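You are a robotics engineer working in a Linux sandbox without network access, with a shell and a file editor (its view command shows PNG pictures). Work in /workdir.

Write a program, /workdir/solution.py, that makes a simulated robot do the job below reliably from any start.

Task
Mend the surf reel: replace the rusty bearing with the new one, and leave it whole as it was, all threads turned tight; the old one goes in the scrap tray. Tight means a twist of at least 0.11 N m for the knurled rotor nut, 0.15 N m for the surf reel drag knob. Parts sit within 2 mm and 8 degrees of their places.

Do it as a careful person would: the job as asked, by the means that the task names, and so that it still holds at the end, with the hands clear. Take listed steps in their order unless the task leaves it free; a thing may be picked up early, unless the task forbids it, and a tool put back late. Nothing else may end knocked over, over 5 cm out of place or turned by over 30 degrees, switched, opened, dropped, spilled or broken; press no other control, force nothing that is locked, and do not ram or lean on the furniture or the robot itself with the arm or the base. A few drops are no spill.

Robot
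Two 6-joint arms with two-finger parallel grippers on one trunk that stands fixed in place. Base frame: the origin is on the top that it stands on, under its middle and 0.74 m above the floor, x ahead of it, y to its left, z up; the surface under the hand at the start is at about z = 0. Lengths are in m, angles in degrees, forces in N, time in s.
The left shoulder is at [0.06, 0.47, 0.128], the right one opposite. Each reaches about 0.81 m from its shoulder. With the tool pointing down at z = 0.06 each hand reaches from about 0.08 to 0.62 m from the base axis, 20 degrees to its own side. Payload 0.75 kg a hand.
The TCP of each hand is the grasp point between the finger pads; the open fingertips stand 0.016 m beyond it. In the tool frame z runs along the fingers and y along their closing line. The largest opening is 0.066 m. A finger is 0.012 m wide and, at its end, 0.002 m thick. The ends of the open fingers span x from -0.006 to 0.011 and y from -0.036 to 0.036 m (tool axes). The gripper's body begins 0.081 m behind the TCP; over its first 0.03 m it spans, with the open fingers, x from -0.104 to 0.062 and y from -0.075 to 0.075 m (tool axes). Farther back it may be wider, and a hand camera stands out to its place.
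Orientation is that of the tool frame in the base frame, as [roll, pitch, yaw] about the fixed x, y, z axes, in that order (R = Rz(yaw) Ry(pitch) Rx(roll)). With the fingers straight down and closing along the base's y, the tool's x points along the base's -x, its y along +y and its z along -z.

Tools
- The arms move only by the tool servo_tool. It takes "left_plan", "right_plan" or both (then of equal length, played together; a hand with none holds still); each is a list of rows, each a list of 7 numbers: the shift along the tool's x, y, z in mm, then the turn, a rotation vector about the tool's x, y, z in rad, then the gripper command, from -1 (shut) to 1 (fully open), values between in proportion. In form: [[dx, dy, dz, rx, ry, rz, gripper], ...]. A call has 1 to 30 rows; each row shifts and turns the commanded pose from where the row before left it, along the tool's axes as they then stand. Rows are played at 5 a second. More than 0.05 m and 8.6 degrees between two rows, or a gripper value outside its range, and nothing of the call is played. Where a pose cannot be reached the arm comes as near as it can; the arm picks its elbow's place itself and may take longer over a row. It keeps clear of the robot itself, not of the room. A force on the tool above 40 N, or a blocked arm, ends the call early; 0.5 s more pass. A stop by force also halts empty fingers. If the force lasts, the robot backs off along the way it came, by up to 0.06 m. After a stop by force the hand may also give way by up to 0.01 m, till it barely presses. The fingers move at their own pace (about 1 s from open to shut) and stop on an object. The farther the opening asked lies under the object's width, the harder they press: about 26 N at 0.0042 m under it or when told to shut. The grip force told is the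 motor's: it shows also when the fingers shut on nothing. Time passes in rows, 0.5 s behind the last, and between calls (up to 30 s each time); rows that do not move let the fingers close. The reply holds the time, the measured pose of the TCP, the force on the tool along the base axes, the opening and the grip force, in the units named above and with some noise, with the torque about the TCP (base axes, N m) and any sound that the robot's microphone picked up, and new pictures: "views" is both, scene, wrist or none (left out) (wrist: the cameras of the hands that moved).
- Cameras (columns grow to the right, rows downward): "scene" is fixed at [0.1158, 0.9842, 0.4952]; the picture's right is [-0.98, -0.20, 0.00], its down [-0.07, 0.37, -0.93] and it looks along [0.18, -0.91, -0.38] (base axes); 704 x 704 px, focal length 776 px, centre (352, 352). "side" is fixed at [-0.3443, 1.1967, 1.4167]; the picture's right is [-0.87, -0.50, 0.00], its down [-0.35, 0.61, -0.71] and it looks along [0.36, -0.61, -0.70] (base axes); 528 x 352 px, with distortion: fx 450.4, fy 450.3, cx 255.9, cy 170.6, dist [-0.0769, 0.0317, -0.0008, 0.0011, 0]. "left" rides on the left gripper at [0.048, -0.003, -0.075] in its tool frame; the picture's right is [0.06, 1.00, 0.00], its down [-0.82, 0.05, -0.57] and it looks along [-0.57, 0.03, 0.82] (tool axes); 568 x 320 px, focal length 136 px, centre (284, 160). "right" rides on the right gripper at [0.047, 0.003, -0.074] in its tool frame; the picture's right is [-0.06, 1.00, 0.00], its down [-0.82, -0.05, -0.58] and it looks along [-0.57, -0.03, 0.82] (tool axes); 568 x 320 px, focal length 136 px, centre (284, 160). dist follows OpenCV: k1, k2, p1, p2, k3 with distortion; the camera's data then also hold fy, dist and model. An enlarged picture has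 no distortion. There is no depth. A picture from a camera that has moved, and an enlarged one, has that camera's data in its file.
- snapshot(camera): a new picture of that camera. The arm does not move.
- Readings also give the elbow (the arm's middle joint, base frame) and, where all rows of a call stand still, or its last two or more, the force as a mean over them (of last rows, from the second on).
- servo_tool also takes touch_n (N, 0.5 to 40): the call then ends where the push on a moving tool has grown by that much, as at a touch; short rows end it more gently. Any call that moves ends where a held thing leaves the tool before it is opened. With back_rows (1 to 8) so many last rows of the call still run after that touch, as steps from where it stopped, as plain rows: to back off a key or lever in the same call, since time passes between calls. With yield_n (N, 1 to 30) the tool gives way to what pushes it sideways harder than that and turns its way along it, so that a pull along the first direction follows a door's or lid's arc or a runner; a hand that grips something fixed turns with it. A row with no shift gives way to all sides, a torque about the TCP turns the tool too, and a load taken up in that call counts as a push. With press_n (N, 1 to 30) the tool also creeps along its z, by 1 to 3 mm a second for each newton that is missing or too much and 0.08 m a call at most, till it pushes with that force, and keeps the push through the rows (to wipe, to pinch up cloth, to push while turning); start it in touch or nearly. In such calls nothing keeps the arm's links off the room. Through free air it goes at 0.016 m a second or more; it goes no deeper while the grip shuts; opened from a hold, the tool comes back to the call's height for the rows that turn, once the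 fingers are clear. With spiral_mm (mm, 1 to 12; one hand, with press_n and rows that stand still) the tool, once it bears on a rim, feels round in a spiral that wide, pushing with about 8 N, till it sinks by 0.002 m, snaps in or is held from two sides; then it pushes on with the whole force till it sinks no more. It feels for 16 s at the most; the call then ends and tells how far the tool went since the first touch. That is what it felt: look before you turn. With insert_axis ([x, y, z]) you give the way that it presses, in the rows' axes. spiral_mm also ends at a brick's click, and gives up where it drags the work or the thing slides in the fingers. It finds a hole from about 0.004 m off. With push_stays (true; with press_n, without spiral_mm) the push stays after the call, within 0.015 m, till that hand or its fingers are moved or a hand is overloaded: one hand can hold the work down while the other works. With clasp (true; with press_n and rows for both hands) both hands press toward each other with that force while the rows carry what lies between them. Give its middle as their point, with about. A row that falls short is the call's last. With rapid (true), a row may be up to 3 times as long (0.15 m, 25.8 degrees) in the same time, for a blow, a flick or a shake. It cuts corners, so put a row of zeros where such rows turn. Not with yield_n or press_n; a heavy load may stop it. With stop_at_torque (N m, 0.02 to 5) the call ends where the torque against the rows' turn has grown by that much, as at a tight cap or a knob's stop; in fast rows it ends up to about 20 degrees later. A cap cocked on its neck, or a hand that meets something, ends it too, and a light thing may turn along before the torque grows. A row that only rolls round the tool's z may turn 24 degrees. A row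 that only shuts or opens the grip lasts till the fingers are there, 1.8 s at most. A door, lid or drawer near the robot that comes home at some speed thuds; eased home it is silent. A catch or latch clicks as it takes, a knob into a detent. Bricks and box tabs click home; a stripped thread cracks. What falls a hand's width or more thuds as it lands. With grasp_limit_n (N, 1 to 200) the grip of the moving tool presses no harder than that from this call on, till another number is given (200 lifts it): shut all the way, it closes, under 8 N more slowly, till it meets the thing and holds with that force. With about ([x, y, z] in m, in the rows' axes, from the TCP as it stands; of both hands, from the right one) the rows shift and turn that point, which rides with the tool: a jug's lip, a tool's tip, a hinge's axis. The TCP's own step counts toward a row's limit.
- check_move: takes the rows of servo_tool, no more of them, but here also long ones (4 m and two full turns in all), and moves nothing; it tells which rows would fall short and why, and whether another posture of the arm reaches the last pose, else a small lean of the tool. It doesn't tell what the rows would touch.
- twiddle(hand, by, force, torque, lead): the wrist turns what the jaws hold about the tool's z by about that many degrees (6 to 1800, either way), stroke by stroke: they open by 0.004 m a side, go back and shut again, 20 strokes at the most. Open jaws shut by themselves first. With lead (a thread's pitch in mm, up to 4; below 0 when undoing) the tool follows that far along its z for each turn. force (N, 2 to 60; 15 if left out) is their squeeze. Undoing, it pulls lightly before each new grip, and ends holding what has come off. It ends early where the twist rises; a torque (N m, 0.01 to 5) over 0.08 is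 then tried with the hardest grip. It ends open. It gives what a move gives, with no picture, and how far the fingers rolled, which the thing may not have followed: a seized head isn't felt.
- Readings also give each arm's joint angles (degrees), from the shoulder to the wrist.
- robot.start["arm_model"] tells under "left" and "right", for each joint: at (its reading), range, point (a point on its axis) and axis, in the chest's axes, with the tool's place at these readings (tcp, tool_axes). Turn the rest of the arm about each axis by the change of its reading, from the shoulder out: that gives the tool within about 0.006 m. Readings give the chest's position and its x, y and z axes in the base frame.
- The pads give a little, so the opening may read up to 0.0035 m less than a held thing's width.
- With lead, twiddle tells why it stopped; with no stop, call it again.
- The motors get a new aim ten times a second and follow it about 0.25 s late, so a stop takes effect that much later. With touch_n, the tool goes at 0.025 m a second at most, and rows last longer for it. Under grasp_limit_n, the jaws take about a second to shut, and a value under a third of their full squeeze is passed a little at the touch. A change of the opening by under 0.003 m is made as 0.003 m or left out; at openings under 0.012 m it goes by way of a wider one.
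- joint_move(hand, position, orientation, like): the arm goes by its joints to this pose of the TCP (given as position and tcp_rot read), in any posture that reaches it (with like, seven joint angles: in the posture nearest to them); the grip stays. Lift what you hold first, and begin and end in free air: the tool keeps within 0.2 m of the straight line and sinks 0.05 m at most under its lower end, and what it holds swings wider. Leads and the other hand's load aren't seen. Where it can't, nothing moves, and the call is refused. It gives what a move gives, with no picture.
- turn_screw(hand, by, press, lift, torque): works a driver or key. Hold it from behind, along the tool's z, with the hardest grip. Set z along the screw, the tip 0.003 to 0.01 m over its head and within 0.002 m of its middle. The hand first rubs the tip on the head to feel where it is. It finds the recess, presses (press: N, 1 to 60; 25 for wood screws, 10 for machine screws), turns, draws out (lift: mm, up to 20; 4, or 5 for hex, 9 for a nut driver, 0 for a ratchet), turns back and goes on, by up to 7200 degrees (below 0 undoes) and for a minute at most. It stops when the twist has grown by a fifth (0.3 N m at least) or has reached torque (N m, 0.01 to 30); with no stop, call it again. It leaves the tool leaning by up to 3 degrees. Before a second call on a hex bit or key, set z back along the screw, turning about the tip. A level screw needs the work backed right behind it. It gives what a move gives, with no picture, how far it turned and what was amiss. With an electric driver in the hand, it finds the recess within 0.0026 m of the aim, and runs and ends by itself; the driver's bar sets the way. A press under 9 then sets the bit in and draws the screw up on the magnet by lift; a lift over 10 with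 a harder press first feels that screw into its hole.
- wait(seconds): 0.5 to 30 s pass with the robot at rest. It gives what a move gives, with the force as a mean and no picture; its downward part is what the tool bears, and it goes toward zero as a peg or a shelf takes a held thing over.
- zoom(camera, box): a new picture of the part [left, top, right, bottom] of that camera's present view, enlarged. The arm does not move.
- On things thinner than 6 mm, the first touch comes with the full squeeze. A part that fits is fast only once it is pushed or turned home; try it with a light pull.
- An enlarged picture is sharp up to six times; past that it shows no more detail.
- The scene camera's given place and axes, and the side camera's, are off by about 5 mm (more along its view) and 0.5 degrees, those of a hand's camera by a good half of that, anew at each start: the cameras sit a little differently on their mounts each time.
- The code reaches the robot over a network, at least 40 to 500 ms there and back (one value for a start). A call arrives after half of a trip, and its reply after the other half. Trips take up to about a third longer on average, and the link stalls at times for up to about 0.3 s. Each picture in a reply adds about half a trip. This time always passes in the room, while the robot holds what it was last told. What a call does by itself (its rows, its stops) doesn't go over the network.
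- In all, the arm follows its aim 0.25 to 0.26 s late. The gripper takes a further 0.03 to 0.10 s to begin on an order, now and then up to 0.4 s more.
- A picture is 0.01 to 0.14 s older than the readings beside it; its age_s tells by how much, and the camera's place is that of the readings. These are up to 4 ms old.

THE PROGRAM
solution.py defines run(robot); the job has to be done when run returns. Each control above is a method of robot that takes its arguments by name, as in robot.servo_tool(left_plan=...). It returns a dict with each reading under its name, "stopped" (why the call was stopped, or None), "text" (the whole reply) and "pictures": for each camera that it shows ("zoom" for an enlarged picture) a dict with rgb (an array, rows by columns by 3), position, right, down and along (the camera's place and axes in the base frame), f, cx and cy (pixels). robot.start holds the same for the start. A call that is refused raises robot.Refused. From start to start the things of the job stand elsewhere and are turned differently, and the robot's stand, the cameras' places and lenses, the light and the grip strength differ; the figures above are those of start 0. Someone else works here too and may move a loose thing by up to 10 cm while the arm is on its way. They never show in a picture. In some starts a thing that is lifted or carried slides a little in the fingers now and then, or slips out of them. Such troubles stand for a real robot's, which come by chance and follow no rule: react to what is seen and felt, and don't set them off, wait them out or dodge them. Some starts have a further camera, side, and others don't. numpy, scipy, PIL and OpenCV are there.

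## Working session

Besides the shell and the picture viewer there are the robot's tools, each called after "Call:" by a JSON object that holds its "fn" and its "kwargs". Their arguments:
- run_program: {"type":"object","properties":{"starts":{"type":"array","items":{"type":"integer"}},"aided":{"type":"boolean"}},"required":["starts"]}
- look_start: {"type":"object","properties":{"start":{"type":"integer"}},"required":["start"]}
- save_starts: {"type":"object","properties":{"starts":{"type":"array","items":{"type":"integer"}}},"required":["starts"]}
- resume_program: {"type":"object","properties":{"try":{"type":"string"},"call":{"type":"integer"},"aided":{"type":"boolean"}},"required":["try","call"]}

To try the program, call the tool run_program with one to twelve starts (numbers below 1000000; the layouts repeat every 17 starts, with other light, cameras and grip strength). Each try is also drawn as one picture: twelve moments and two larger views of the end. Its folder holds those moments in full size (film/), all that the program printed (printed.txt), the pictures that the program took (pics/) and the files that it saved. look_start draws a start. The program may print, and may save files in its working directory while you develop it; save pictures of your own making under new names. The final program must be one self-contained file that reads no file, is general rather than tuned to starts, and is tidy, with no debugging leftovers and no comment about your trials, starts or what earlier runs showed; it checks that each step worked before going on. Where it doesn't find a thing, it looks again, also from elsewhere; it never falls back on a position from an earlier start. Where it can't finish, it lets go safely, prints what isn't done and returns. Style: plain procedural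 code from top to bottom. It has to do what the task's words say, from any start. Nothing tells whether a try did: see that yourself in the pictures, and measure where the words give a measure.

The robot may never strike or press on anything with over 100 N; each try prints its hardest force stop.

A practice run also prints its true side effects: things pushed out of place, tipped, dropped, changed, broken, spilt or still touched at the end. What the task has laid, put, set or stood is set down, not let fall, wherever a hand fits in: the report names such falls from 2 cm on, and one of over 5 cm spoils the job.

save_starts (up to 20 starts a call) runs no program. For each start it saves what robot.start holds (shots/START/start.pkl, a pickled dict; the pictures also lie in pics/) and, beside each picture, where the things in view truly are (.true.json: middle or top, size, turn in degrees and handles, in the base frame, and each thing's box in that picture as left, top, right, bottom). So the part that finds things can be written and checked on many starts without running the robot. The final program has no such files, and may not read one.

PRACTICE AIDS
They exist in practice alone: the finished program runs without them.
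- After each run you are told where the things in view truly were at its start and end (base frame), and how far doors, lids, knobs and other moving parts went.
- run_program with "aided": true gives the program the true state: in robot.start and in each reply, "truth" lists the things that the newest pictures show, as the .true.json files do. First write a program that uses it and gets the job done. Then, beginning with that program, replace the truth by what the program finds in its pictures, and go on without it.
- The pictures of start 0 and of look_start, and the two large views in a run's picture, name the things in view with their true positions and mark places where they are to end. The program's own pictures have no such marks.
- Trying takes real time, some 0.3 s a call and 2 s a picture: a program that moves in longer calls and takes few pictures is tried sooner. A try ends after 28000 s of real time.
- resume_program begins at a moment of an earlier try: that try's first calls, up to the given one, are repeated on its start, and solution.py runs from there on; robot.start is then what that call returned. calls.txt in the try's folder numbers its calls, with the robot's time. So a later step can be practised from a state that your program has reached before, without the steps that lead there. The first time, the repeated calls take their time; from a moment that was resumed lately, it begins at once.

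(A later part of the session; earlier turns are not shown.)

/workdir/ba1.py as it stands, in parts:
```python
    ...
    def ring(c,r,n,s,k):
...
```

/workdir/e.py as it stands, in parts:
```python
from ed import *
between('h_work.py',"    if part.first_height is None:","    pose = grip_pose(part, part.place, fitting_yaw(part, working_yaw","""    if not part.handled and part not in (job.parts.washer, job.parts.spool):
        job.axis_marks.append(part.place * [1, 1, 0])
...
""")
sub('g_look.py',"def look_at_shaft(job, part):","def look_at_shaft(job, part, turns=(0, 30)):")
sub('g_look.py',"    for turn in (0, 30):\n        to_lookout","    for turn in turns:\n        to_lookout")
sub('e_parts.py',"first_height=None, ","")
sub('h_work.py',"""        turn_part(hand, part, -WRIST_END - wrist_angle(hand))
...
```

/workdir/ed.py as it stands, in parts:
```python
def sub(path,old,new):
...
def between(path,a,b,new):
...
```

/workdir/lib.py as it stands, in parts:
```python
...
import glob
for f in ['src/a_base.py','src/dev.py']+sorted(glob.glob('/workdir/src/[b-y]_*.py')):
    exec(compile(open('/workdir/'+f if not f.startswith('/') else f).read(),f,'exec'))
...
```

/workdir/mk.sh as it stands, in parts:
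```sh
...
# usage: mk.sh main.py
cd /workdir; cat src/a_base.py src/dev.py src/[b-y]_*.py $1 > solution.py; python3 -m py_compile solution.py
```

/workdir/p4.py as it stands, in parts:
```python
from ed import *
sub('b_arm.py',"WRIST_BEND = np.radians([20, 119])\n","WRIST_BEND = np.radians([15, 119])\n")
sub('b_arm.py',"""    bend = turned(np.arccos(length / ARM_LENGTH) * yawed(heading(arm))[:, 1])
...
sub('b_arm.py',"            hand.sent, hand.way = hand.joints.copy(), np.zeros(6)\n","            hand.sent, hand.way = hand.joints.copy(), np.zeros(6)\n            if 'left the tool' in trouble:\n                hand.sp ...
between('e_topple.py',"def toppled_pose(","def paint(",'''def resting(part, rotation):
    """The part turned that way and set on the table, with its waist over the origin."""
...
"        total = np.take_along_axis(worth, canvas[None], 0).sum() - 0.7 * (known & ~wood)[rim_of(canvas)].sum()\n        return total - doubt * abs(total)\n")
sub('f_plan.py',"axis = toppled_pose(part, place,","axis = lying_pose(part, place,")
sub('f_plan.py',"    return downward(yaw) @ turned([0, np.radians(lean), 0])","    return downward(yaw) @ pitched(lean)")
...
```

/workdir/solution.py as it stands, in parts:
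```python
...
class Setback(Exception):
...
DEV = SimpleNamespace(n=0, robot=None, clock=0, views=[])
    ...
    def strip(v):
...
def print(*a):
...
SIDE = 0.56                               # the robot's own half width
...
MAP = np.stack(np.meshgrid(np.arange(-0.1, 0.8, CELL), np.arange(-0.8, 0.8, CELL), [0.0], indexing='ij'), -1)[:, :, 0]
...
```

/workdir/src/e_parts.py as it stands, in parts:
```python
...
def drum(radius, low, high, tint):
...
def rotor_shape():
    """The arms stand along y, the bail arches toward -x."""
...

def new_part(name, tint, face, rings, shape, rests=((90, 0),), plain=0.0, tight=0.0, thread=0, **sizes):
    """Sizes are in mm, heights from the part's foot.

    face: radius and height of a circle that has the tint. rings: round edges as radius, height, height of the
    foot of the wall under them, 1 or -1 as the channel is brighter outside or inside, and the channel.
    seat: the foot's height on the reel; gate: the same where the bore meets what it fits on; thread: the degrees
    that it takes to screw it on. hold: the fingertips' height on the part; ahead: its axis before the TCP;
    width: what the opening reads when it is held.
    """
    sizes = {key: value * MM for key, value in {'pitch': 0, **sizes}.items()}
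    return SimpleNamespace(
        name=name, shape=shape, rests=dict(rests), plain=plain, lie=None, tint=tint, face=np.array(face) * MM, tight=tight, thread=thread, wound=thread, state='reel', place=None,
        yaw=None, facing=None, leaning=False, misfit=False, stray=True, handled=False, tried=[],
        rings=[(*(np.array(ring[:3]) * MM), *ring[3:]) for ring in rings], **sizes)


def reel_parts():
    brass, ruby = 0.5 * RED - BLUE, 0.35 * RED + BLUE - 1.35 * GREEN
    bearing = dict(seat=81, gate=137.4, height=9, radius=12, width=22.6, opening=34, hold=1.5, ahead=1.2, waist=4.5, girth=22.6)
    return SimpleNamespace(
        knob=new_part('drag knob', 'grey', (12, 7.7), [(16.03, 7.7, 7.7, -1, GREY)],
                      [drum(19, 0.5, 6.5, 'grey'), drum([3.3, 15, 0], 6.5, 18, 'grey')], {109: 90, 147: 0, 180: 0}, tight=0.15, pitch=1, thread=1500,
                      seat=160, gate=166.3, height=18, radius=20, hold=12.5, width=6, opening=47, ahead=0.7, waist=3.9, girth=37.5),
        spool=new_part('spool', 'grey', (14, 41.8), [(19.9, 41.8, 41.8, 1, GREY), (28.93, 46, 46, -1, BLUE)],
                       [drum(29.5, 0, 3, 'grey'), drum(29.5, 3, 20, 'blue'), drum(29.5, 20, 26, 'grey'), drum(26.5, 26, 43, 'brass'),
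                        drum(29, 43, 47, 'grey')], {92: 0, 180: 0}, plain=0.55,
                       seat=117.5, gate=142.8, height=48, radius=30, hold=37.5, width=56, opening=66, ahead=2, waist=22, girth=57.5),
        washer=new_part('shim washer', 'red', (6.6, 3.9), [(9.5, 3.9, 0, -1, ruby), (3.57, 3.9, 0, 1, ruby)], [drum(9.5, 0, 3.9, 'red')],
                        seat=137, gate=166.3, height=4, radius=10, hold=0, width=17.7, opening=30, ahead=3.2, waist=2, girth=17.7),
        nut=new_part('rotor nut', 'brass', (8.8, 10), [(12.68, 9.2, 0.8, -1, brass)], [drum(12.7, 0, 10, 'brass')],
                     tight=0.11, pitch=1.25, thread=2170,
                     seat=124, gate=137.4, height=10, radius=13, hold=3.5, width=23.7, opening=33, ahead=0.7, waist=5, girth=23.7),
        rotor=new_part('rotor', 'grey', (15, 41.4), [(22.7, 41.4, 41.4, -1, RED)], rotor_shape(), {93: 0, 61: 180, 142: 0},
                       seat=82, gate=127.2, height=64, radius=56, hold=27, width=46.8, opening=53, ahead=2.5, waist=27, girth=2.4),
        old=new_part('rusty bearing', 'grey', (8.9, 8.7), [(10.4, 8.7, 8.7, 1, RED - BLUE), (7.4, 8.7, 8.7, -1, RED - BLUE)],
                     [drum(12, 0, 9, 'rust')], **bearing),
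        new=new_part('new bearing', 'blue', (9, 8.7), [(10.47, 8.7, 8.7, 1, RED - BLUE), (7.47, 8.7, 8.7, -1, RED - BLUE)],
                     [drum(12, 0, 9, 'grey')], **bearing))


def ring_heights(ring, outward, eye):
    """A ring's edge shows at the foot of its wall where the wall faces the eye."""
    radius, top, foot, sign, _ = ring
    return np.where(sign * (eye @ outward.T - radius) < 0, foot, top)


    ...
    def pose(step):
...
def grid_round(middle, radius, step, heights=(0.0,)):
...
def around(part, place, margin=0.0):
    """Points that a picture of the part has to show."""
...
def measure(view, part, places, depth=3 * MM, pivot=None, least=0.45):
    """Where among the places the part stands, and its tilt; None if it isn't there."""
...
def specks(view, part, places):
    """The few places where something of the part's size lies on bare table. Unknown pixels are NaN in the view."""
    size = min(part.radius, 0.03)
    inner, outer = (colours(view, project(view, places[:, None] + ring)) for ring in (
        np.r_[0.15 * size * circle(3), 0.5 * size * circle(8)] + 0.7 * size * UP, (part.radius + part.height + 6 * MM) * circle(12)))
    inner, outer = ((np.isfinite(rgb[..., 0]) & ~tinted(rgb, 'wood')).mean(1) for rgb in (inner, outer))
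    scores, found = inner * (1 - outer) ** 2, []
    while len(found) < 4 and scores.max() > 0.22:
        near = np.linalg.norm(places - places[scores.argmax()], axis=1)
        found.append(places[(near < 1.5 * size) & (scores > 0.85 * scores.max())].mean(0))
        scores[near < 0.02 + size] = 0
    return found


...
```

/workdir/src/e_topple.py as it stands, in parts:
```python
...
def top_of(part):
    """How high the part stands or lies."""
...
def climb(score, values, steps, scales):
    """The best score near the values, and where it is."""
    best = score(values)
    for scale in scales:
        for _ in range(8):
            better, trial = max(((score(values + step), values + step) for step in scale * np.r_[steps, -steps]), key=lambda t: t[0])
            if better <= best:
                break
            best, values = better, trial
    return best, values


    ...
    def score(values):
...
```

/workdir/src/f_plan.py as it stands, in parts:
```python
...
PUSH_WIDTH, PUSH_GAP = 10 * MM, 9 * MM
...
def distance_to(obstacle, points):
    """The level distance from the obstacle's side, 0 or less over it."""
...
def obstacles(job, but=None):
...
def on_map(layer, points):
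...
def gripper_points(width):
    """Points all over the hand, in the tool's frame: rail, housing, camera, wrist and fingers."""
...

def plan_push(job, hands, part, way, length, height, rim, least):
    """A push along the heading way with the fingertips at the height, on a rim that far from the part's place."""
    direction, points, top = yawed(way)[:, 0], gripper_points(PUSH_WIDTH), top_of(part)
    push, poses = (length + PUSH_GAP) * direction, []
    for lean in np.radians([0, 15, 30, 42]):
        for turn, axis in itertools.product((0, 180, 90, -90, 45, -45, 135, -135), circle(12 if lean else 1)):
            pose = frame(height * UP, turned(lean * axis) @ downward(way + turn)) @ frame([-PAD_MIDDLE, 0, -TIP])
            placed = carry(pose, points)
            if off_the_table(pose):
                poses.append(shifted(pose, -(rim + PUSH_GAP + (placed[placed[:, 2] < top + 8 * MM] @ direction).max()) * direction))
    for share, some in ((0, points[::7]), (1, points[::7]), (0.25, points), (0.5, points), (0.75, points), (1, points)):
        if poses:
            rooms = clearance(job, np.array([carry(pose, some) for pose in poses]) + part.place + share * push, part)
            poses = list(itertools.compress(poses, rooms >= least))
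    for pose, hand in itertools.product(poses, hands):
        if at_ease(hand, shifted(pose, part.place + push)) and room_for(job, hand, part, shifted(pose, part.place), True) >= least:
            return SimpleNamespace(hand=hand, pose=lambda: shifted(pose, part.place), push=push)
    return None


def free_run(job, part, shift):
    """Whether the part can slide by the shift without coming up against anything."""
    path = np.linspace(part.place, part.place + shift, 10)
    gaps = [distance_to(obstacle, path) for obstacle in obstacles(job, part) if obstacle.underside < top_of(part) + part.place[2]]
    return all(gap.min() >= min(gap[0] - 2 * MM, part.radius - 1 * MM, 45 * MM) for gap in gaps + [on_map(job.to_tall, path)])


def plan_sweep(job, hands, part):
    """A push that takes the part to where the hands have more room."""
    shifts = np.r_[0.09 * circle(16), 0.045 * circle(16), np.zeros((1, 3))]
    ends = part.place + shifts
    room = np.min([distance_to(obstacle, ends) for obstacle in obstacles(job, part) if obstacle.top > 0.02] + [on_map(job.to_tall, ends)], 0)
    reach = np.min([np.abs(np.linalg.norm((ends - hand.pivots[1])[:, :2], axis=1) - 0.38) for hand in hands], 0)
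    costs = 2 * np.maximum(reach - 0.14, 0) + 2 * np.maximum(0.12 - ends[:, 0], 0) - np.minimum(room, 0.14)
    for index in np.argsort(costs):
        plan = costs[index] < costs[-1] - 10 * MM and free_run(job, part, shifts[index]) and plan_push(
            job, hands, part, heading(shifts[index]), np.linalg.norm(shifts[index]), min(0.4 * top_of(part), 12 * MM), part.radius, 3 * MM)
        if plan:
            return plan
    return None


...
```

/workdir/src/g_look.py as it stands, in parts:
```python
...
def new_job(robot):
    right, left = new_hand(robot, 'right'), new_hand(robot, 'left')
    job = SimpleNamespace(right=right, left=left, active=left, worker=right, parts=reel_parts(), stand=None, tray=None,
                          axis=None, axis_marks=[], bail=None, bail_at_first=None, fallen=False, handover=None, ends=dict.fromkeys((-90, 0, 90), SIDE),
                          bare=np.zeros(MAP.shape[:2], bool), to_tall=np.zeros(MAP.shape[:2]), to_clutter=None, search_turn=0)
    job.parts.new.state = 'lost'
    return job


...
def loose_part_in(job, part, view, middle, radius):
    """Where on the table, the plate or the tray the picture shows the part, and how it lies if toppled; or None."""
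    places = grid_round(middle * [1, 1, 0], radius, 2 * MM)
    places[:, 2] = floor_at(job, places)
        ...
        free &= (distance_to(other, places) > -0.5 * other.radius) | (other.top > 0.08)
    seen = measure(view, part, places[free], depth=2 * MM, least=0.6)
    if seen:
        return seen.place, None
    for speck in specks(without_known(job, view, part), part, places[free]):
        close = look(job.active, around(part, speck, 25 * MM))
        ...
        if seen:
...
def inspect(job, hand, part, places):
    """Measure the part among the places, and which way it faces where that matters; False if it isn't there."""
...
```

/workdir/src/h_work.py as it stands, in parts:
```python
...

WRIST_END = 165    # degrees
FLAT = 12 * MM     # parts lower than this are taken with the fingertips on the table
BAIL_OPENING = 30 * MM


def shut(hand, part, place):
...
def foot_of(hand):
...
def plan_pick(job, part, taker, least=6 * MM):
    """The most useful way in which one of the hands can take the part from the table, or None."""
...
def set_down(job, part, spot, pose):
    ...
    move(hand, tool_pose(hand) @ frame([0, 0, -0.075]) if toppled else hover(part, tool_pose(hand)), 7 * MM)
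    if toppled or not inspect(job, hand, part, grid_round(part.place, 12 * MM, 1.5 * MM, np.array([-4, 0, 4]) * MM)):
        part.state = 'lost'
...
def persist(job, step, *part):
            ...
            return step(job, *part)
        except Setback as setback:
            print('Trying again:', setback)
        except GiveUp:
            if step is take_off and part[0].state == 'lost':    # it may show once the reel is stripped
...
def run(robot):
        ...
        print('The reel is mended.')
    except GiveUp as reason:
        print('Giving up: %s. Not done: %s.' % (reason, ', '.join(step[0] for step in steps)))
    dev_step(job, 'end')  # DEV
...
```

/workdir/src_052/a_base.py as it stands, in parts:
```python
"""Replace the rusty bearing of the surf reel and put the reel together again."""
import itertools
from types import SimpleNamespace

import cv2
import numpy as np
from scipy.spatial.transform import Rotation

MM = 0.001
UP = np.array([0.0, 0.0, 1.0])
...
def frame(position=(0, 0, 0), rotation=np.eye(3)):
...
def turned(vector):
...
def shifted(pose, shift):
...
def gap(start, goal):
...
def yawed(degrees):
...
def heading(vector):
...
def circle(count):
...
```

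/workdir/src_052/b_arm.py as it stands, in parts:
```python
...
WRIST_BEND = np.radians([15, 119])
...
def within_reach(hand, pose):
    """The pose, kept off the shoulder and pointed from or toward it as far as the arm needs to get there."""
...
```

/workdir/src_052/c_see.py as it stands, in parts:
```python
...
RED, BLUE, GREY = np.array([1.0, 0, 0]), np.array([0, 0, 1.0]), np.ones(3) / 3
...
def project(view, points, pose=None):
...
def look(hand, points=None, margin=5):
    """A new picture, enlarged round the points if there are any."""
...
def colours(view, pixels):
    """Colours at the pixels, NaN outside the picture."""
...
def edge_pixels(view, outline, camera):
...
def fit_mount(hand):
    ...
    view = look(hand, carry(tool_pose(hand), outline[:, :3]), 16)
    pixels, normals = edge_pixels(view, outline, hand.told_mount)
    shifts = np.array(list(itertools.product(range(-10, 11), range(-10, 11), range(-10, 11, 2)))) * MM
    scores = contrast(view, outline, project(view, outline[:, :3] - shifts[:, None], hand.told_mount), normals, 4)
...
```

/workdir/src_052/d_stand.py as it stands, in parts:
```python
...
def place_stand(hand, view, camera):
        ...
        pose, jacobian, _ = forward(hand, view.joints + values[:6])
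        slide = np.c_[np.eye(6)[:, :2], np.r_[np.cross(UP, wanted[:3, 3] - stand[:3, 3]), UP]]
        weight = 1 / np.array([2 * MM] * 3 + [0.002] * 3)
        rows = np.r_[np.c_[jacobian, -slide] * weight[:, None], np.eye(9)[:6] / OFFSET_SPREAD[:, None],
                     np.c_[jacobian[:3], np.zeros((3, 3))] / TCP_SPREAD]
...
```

```bash
cd /workdir && cp -r src src_056 && python3 - <<'E'
from ed import *
sub('g_look.py', """    seen = measure(view, part, places[free], depth=2 * MM, least=0.6)
    if seen:
        return seen.place, None
    for speck""", """    if not free.any():
        return None
    seen = measure(view, part, places[free], depth=2 * MM, least=0.6)
    if seen:
        return seen.place, None
    for speck""")
sub('g_look.py', """    job = SimpleNamespace(right=right, left=left, active=left, worker=right, parts=reel_parts(), stand=None, tray=None,
                          axis=None, axis_marks=[], bail=None, bail_at_first=None, fallen=False, handover=None, ends=dict.fromkeys((-90, 0, 90), SIDE),
                          bare=np.zeros(MAP.shape[:2], bool), to_tall=np.zeros(MAP.shape[:2]), to_clutter=None, search_turn=0)
""", """    job = SimpleNamespace(
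        right=right, left=left, active=left, worker=right, parts=reel_parts(), stand=None, tray=None, axis=None, axis_marks=[],
        bail=None, bail_at_first=None, fallen=False, handover=None, search_turn=0, ends=dict.fromkeys((-90, 0, 90), SIDE),
        bare=np.zeros(MAP.shape[:2], bool), to_tall=np.zeros(MAP.shape[:2]), to_clutter=None)
""")
sub('e_parts.py', """        name=name, shape=shape, rests=dict(rests), plain=plain, lie=None, tint=tint, face=np.array(face) * MM, tight=tight, thread=thread, wound=thread, state='reel', place=None,
        yaw=None, facing=None, leaning=False, misfit=False, stray=True, handled=False, tried=[],
        rings=[(*(np.array(ring[:3]) * MM), *ring[3:]) for ring in rings], **sizes)
""", """        name=name, shape=shape, rests=dict(rests), plain=plain, tint=tint, face=np.array(face) * MM, tight=tight, thread=thread,
        rings=[(*(np.array(ring[:3]) * MM), *ring[3:]) for ring in rings], **sizes,
        state='reel', place=None, lie=None, yaw=None, facing=None, wound=thread,
        leaning=False, misfit=False, stray=True, handled=False, tried=[])
""")
sub('e_parts.py', """    foot of the wall under them, 1 or -1 as the channel is brighter outside or inside, and the channel.
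    seat: the foot's height on the reel; gate: the same where the bore meets what it fits on; thread: the degrees
    that it takes to screw it on. hold: the fingertips' height on the part; ahead: its axis before the TCP;
    width: what the opening reads when it is held.
""", """    foot of the wall under them, 1 or -1 as the channel is brighter outside or inside, and the channel;
    plain: the least likeness that counts. shape: convex pieces with their tints. rests: the tilts at which it can
    lie, each with its turn about its own axis.
    seat: the foot's height on the reel; gate: the same where the bore meets what it fits on; thread: the degrees
    that it takes to screw it on; tight: the twist it needs, in N m.
    hold: the fingertips' height on the part; ahead: its axis before the TCP; width: what the opening reads when
    it is held; waist and girth: hold and width when it has toppled.
""")
E
cat > tidy.py <<'E'
import glob, re, ast
files = ['src/a_base.py'] + sorted(glob.glob('src/[b-y]_*.py'))
out = []
for f in files:
    lines = [l for l in open(f).read().split('\n') if not l.rstrip().endswith('# DEV')]
    out.append('\n'.join(lines).strip('\n'))
text = '\n\n\n'.join(out) + '\n'
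text = re.sub(r'return keep\(hand, (.*)\)\n', r'return \1\n', text)
open('solution.py', 'w').write(text)
tree = ast.parse(text)
names = [n.id for n in ast.walk(tree) if isinstance(n, ast.Name) and isinstance(n.ctx, ast.Load)]
import builtins
top = set()
for n in tree.body:
    if isinstance(n, (ast.FunctionDef, ast.ClassDef)): top.add(n.name)
    elif isinstance(n, ast.Assign): top |= {m.id for t in n.targets for m in ast.walk(t) if isinstance(m, ast.Name)}
    elif isinstance(n, (ast.Import, ast.ImportFrom)): top |= {a.asname or a.name for a in n.names}
print('unused top:', [t for t in top if t not in names])
for n in tree.body:
    if isinstance(n, ast.FunctionDef):
        st = {m.id for m in ast.walk(n) if isinstance(m, ast.Name) and isinstance(m.ctx, ast.Store)} | {a.arg for m in ast.walk(n) if isinstance(m, ast.arguments) for a in m.args + m.kwonlyargs + [x for x in (m.vararg, m.kwarg) if x]} | {m.name for m in ast.walk(n) if isinstance(m, (ast.FunctionDef, ast.ExceptHandler)) and m is not n and m.name}
        ld = {m.id for m in ast.walk(n) if isinstance(m, ast.Name) and isinstance(m.ctx, ast.Load)}
        if st - ld - {'_'}: print('unused in', n.name, st - ld - {'_'})
        und = ld - st - top - set(dir(builtins))
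        if und: print('UNDEFINED in', n.name, und)
        if st & top: print('shadow in', n.name, st & top)
attrs_set = {m.attr for m in ast.walk(tree) if isinstance(m, ast.Attribute) and isinstance(m.ctx, ast.Store)} | {k.arg for m in ast.walk(tree) if isinstance(m, ast.Call) and getattr(m.func, 'id', '') in ('SimpleNamespace', 'new_part') for k in m.keywords if k.arg}
attrs_get = {m.attr for m in ast.walk(tree) if isinstance(m, ast.Attribute) and isinstance(m.ctx, ast.Load)}
print('attrs never read:', attrs_set - attrs_get)
print('lines', text.count('\n'), 'long:', [(i + 1, len(l)) for i, l in enumerate(text.split('\n')) if len(l) > 132])
print(re.findall(r'.*(?:DEV|\blog\(.[a-zA-Z ]+.,|show\(|draw\(|keep\(|truth|open\(|imwrite).*', text))
E
python3 tidy.py
```

```text
unused top: ['run']
unused in fit_mount {'pixels'}
shadow in place_stand {'slide'}
shadow in free_run {'gap'}
attrs never read: set()
lines 2157 long: [(230, 143), (253, 140), (654, 149), (657, 133), (659, 133), (660, 137), (743, 133), (859, 133), (1120, 133), (1188, 141), (1193, 139), (1207, 135), (1294, 134), (1622, 136), (1694, 142), (1878, 139)]
['def withdraw(hand, height):', '        withdraw(hand, height)', '    withdraw(hand, TRAVEL)', '    withdraw(hand, TRAVEL)']
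```

```bash
cd /workdir && for n in 230 253 654 657 659 660 743 859 1120 1188 1193 1207 1294 1622 1694 1878; do sed -n "${n}p" solution.py; done; cat ed.py
```

```text
    return not sticks_out and np.cross(forearm, pose[:3, 2]) @ across > np.sin(WRIST_BEND[0]) and forearm @ pose[:3, 2] > np.cos(WRIST_BEND[1])
    poses = [start] + [within_reach(hand, frame(start[:3, 3] + share * way[:3], yawed(share * turn) @ turned(share * lean) @ start[:3, :3]))
                      [drum(19, 0.5, 6.5, 'grey'), drum([3.3, 15, 0], 6.5, 18, 'grey')], {109: 90, 147: 0, 180: 0}, tight=0.15, pitch=1, thread=1500,
                       [drum(29.5, 0, 3, 'grey'), drum(29.5, 3, 20, 'blue'), drum(29.5, 20, 26, 'grey'), drum(26.5, 26, 43, 'brass'),
                       seat=117.5, gate=142.8, height=48, radius=30, hold=37.5, width=56, opening=66, ahead=2, waist=22, girth=57.5),
        washer=new_part('shim washer', 'red', (6.6, 3.9), [(9.5, 3.9, 0, -1, ruby), (3.57, 3.9, 0, 1, ruby)], [drum(9.5, 0, 3.9, 'red')],
        np.r_[0.15 * size * circle(3), 0.5 * size * circle(8)] + 0.7 * size * UP, (part.radius + part.height + 6 * MM) * circle(12)))
            better, trial = max(((score(values + step), values + step) for step in scale * np.r_[steps, -steps]), key=lambda t: t[0])
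    """A grip on the toppled rotor's bail, or on the head of an arm if the bail is down; the tool is swung toward the rotor's top."""
    room = np.min([distance_to(obstacle, ends) for obstacle in obstacles(job, part) if obstacle.top > 0.02] + [on_map(job.to_tall, ends)], 0)
            job, hands, part, heading(shifts[index]), np.linalg.norm(shifts[index]), min(0.4 * top_of(part), 12 * MM), part.radius, 3 * MM)
    space = np.minimum(job.to_clutter.ravel() + 5 * MM, np.min([distance_to(obstacle, spots) for obstacle in obstacles(job, part)], 0))
    out = np.array([np.clip(middle[0], 0.16, job.ends[0] - 0.13), side * np.clip(side * middle[1], -0.15, SIDE - 0.13), 0]) - shoulder
    return sorted((other for other in near if plan_pick(job, other, job.worker)), key=lambda other: np.linalg.norm(other.place - place))
        if not any(inspect(job, hand, part, grid_round(part.place, radius * MM, 1.5 * MM, np.array([-4, 0, 4]) * MM)) for radius in (15, 30)):
    view = look(hand, around(part, foot_of(hand), 8 * MM) if part.radius < 0.04 else foot_of(hand) + part.face[1] * UP + 0.032 * circle(8))
def sub(path,old,new):
    path='/workdir/src/'+path if '/' not in path else path
    s=open(path).read(); assert s.count(old)==1,(path,old,s.count(old)); open(path,'w').write(s.replace(old,new))
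def between(path,a,b,new):
    path='/workdir/src/'+path
    s=open(path).read(); i=s.index(a); j=s.index(b,i+1) if b else len(s); open(path,'w').write(s[:i]+new+s[j:])
```

```bash
cd /workdir && python3 - <<'E'
from ed import *
sub('b_arm.py', """    return not sticks_out and np.cross(forearm, pose[:3, 2]) @ across > np.sin(WRIST_BEND[0]) and forearm @ pose[:3, 2] > np.cos(WRIST_BEND[1])
""", """    bent = np.cross(forearm, pose[:3, 2]) @ across > np.sin(WRIST_BEND[0]) and forearm @ pose[:3, 2] > np.cos(WRIST_BEND[1])
    return bent and not sticks_out
""")
sub('b_arm.py', """    poses = [start] + [within_reach(hand, frame(start[:3, 3] + share * way[:3], yawed(share * turn) @ turned(share * lean) @ start[:3, :3]))
                       for share in np.arange(1, count + 1) / count]
    path = []
""", """    poses, path = [start], []
    for share in np.arange(1, count + 1) / count:
        rotation = yawed(share * turn) @ turned(share * lean) @ start[:3, :3]
        poses.append(within_reach(hand, frame(start[:3, 3] + share * way[:3], rotation)))
""")
sub('c_see.py', """    pixels, normals = edge_pixels(view, outline, hand.told_mount)
""", """    normals = edge_pixels(view, outline, hand.told_mount)[1]
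""")
sub('d_stand.py', "        slide = np.c_[np.eye(6)[:, :2]", "        drift = np.c_[np.eye(6)[:, :2]")
sub('d_stand.py', "np.c_[jacobian, -slide]", "np.c_[jacobian, -drift]")
between('e_parts.py', "    return SimpleNamespace(\n        knob=", "def ring_heights", """    return SimpleNamespace(
        knob=new_part(
            'drag knob', 'grey', (12, 7.7), [(16.03, 7.7, 7.7, -1, GREY)],
            [drum(19, 0.5, 6.5, 'grey'), drum([3.3, 15, 0], 6.5, 18, 'grey')], {109: 90, 147: 0, 180: 0},
            tight=0.15, pitch=1, thread=1500,
            seat=160, gate=166.3, height=18, radius=20, hold=12.5, width=6, opening=47, ahead=0.7, waist=3.9, girth=37.5),
        spool=new_part(
            'spool', 'grey', (14, 41.8), [(19.9, 41.8, 41.8, 1, GREY), (28.93, 46, 46, -1, BLUE)],
            [drum(29.5, 0, 3, 'grey'), drum(29.5, 3, 20, 'blue'), drum(29.5, 20, 26, 'grey'), drum(26.5, 26, 43, 'brass'),
             drum(29, 43, 47, 'grey')], {92: 0, 180: 0}, plain=0.55,
            seat=117.5, gate=142.8, height=48, radius=30, hold=37.5, width=56, opening=66, ahead=2, waist=22, girth=57.5),
        washer=new_part(
            'shim washer', 'red', (6.6, 3.9), [(9.5, 3.9, 0, -1, ruby), (3.57, 3.9, 0, 1, ruby)], [drum(9.5, 0, 3.9, 'red')],
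            seat=137, gate=166.3, height=4, radius=10, hold=0, width=17.7, opening=30, ahead=3.2, waist=2, girth=17.7),
        nut=new_part(
            'rotor nut', 'brass', (8.8, 10), [(12.68, 9.2, 0.8, -1, brass)], [drum(12.7, 0, 10, 'brass')],
            tight=0.11, pitch=1.25, thread=2170,
            seat=124, gate=137.4, height=10, radius=13, hold=3.5, width=23.7, opening=33, ahead=0.7, waist=5, girth=23.7),
        rotor=new_part(
            'rotor', 'grey', (15, 41.4), [(22.7, 41.4, 41.4, -1, RED)], rotor_shape(), {93: 0, 61: 180, 142: 0},
            seat=82, gate=127.2, height=64, radius=56, hold=27, width=46.8, opening=53, ahead=2.5, waist=27, girth=2.4),
        old=new_part(
            'rusty bearing', 'grey', (8.9, 8.7), [(10.4, 8.7, 8.7, 1, RED - BLUE), (7.4, 8.7, 8.7, -1, RED - BLUE)],
            [drum(12, 0, 9, 'rust')], **bearing),
        new=new_part(
            'new bearing', 'blue', (9, 8.7), [(10.47, 8.7, 8.7, 1, RED - BLUE), (7.47, 8.7, 8.7, -1, RED - BLUE)],
            [drum(12, 0, 9, 'grey')], **bearing))


""")
sub('e_parts.py', """    inner, outer = (colours(view, project(view, places[:, None] + ring)) for ring in (
        np.r_[0.15 * size * circle(3), 0.5 * size * circle(8)] + 0.7 * size * UP, (part.radius + part.height + 6 * MM) * circle(12)))
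""", """    body = np.r_[0.15 * size * circle(3), 0.5 * size * circle(8)] + 0.7 * size * UP
    surround = (part.radius + part.height + 6 * MM) * circle(12)
    inner, outer = (colours(view, project(view, places[:, None] + ring)) for ring in (body, surround))
""")
sub('e_topple.py', """            better, trial = max(((score(values + step), values + step) for step in scale * np.r_[steps, -steps]), key=lambda t: t[0])
""", """            nearby = values + scale * np.r_[steps, -steps]
            better, there = max(((score(near), near) for near in nearby), key=lambda fit: fit[0])
""")
sub('e_topple.py', "best, values = better, trial", "best, values = better, there")
sub('f_plan.py', '''"""A grip on the toppled rotor's bail, or on the head of an arm if the bail is down; the tool is swung toward the rotor's top."""''',
 '''"""A grip on the toppled rotor's bail, or on the head of an arm if the bail is down, swung toward the rotor's top."""''')
sub('f_plan.py', """    room = np.min([distance_to(obstacle, ends) for obstacle in obstacles(job, part) if obstacle.top > 0.02] + [on_map(job.to_tall, ends)], 0)
""", """    room = np.min([distance_to(obstacle, ends) for obstacle in obstacles(job, part) if obstacle.top > 0.02]
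                  + [on_map(job.to_tall, ends)], 0)
""")
sub('f_plan.py', """    for index in np.argsort(costs):
        plan = costs[index] < costs[-1] - 10 * MM and free_run(job, part, shifts[index]) and plan_push(
            job, hands, part, heading(shifts[index]), np.linalg.norm(shifts[index]), min(0.4 * top_of(part), 12 * MM), part.radius, 3 * MM)
        if plan:
""", """    for index in np.argsort(costs):
        plan = (costs[index] < costs[-1] - 10 * MM and free_run(job, part, shifts[index])
                and plan_push(job, hands, part, heading(shifts[index]), np.linalg.norm(shifts[index])))
        if plan:
""")
sub('f_plan.py', '''def plan_push(job, hands, part, way, length, height, rim, least):
    """A push along the heading way with the fingertips at the height, on a rim that far from the part's place."""
    direction, points, top = yawed(way)[:, 0], gripper_points(PUSH_WIDTH), top_of(part)
    push, poses = (length + PUSH_GAP) * direction, []
''', '''def plan_push(job, hands, part, way, length, least=3 * MM):
    """A push along the heading way, with the fingertips low on the part's rim."""
    direction, points, top = yawed(way)[:, 0], gripper_points(PUSH_WIDTH), top_of(part)
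    push, height, poses = (length + PUSH_GAP) * direction, min(0.4 * top, 12 * MM), []
''')
sub('f_plan.py', """                poses.append(shifted(pose, -(rim + PUSH_GAP + (placed[placed[:, 2] < top + 8 * MM] @ direction).max()) * direction))
""", """                front = (placed[placed[:, 2] < top + 8 * MM] @ direction).max()
                poses.append(shifted(pose, -(part.radius + PUSH_GAP + front) * direction))
""")
sub('f_plan.py', """    gaps = [distance_to(obstacle, path) for obstacle in obstacles(job, part) if obstacle.underside < top_of(part) + part.place[2]]
    return all(gap.min() >= min(gap[0] - 2 * MM, part.radius - 1 * MM, 45 * MM) for gap in gaps + [on_map(job.to_tall, path)])
""", """    rooms = [distance_to(obstacle, path) for obstacle in obstacles(job, part) if obstacle.underside < top_of(part) + part.place[2]]
    return all(room.min() >= min(room[0] - 2 * MM, part.radius - 1 * MM, 45 * MM) for room in rooms + [on_map(job.to_tall, path)])
""")
sub('f_plan.py', """    space = np.minimum(job.to_clutter.ravel() + 5 * MM, np.min([distance_to(obstacle, spots) for obstacle in obstacles(job, part)], 0))
""", """    space = np.min([distance_to(obstacle, spots) for obstacle in obstacles(job, part)] + [job.to_clutter.ravel() + 5 * MM], 0)
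""")
sub('g_look.py', """    out = np.array([np.clip(middle[0], 0.16, job.ends[0] - 0.13), side * np.clip(side * middle[1], -0.15, SIDE - 0.13), 0]) - shoulder
""", """    out = [np.clip(middle[0], 0.16, job.ends[0] - 0.13), side * np.clip(side * middle[1], -0.15, SIDE - 0.13), 0] - shoulder
""")
sub('h_work.py', """    return sorted((other for other in near if plan_pick(job, other, job.worker)), key=lambda other: np.linalg.norm(other.place - place))
""", """    near.sort(key=lambda other: np.linalg.norm(other.place - place))
    return [other for other in near if plan_pick(job, other, job.worker)]
""")
sub('h_work.py', """        if not any(inspect(job, hand, part, grid_round(part.place, radius * MM, 1.5 * MM, np.array([-4, 0, 4]) * MM)) for radius in (15, 30)):
""", """        if not any(inspect(job, hand, part, grid_round(part.place, radius * MM, 1.5 * MM, LEVELS)) for radius in (15, 30)):
""")
sub('h_work.py', "grid_round(part.place, 12 * MM, 1.5 * MM, np.array([-4, 0, 4]) * MM)", "grid_round(part.place, 12 * MM, 1.5 * MM, LEVELS)")
sub('h_work.py', """WRIST_END = 165    # degrees
FLAT = 12 * MM     # parts lower than this are taken with the fingertips on the table
BAIL_OPENING = 30 * MM
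""", """WRIST_END = 165                       # degrees
FLAT = 12 * MM                        # parts lower than this are taken with the fingertips on the table
LEVELS = np.array([-4, 0, 4]) * MM    # where the table may seem to lie
BAIL_OPENING = 30 * MM
""")
sub('h_work.py', """    view = look(hand, around(part, foot_of(hand), 8 * MM) if part.radius < 0.04 else foot_of(hand) + part.face[1] * UP + 0.032 * circle(8))
""", """    view = look(hand, foot_of(hand) + part.face[1] * UP + (part.radius + 8 * MM if part.radius < 0.04 else 0.032) * circle(8))
""")
sub('h_work.py', """        except Setback as setback:
            print('Trying again:', setback)
""", """        except (Setback, job.active.robot.Refused) as setback:
            print('Trying again:', setback)
""")
sub('h_work.py', """    except GiveUp as reason:
        print('Giving up""", """    except Exception as reason:    # whatever it was, the hand is still to be cleared
        print('Giving up""")
sub('a_base.py', '''"""Replace the rusty bearing of the surf reel and put the reel together again."""
''', '''"""Replace the rusty bearing of the surf reel and put the reel together again.

The hand cameras find the reel on its stand, which also corrects the arms' readings. Knob, spool, washer, nut and
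rotor come off and are set down on the table, the rusty bearing goes into the scrap tray, and the new bearing and
the parts go on in reverse order. A step that goes wrong raises Setback and is done again after a new look.
"""
''')
E
python3 tidy.py; grep -n "Refused" solution.py; tail -32 solution.py
```

```text
unused top: ['run']
attrs never read: set()
lines 2178 long: []
['def withdraw(hand, height):', '        withdraw(hand, height)', '    withdraw(hand, TRAVEL)', '    withdraw(hand, TRAVEL)']
165:        except hand.robot.Refused as refusal:
2143:        except (Setback, job.active.robot.Refused) as setback:
                return
            raise
    raise GiveUp('it went wrong too often')


def run(robot):
    job = new_job(robot)
    parts = job.parts
    steps = ([('find the reel', find_reel), ('look round', survey)]
             + [('take off the ' + part.name, take_off, part) for part in (parts.knob, parts.spool, parts.washer)]
             + [('look at the bail', note_bail, parts.rotor)]
             + [('take off the ' + part.name, take_off, part) for part in (parts.nut, parts.rotor)]
             + [('scrap the rusty bearing', scrap, parts.old)]
             + [('have the %s at hand' % part.name, fetch, part) for part in (parts.knob, parts.spool, parts.washer, parts.nut)]
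             + [('put on the ' + part.name, put_on, part) for part in (parts.new, parts.rotor, parts.nut)]
             + [('square up the rotor', square_up, parts.rotor)]
             + [('put on the ' + part.name, put_on, part) for part in (parts.washer, parts.spool, parts.knob)]
             + [('check the bail', check_bail, parts.rotor)])
    try:
        while steps:
            persist(job, *steps[0][1:])
            steps.pop(0)
        print('The reel is mended.')
    except Exception as reason:    # whatever it was, the hand is still to be cleared
        print('Giving up: %s. Not done: %s.' % (reason, ', '.join(step[0] for step in steps)))
    for _ in range(3):
        try:
            clear_hand(job)
            park(job, job.active)
            return
        except (Setback, GiveUp) as reason:
            print('While clearing the hand:', reason)
```

```bash
cd /workdir && cp solution.py final_057.py; python3 -m py_compile solution.py && md5sum solution.py
```

```text
398087c32827b843bc090613993e1346  solution.py
```

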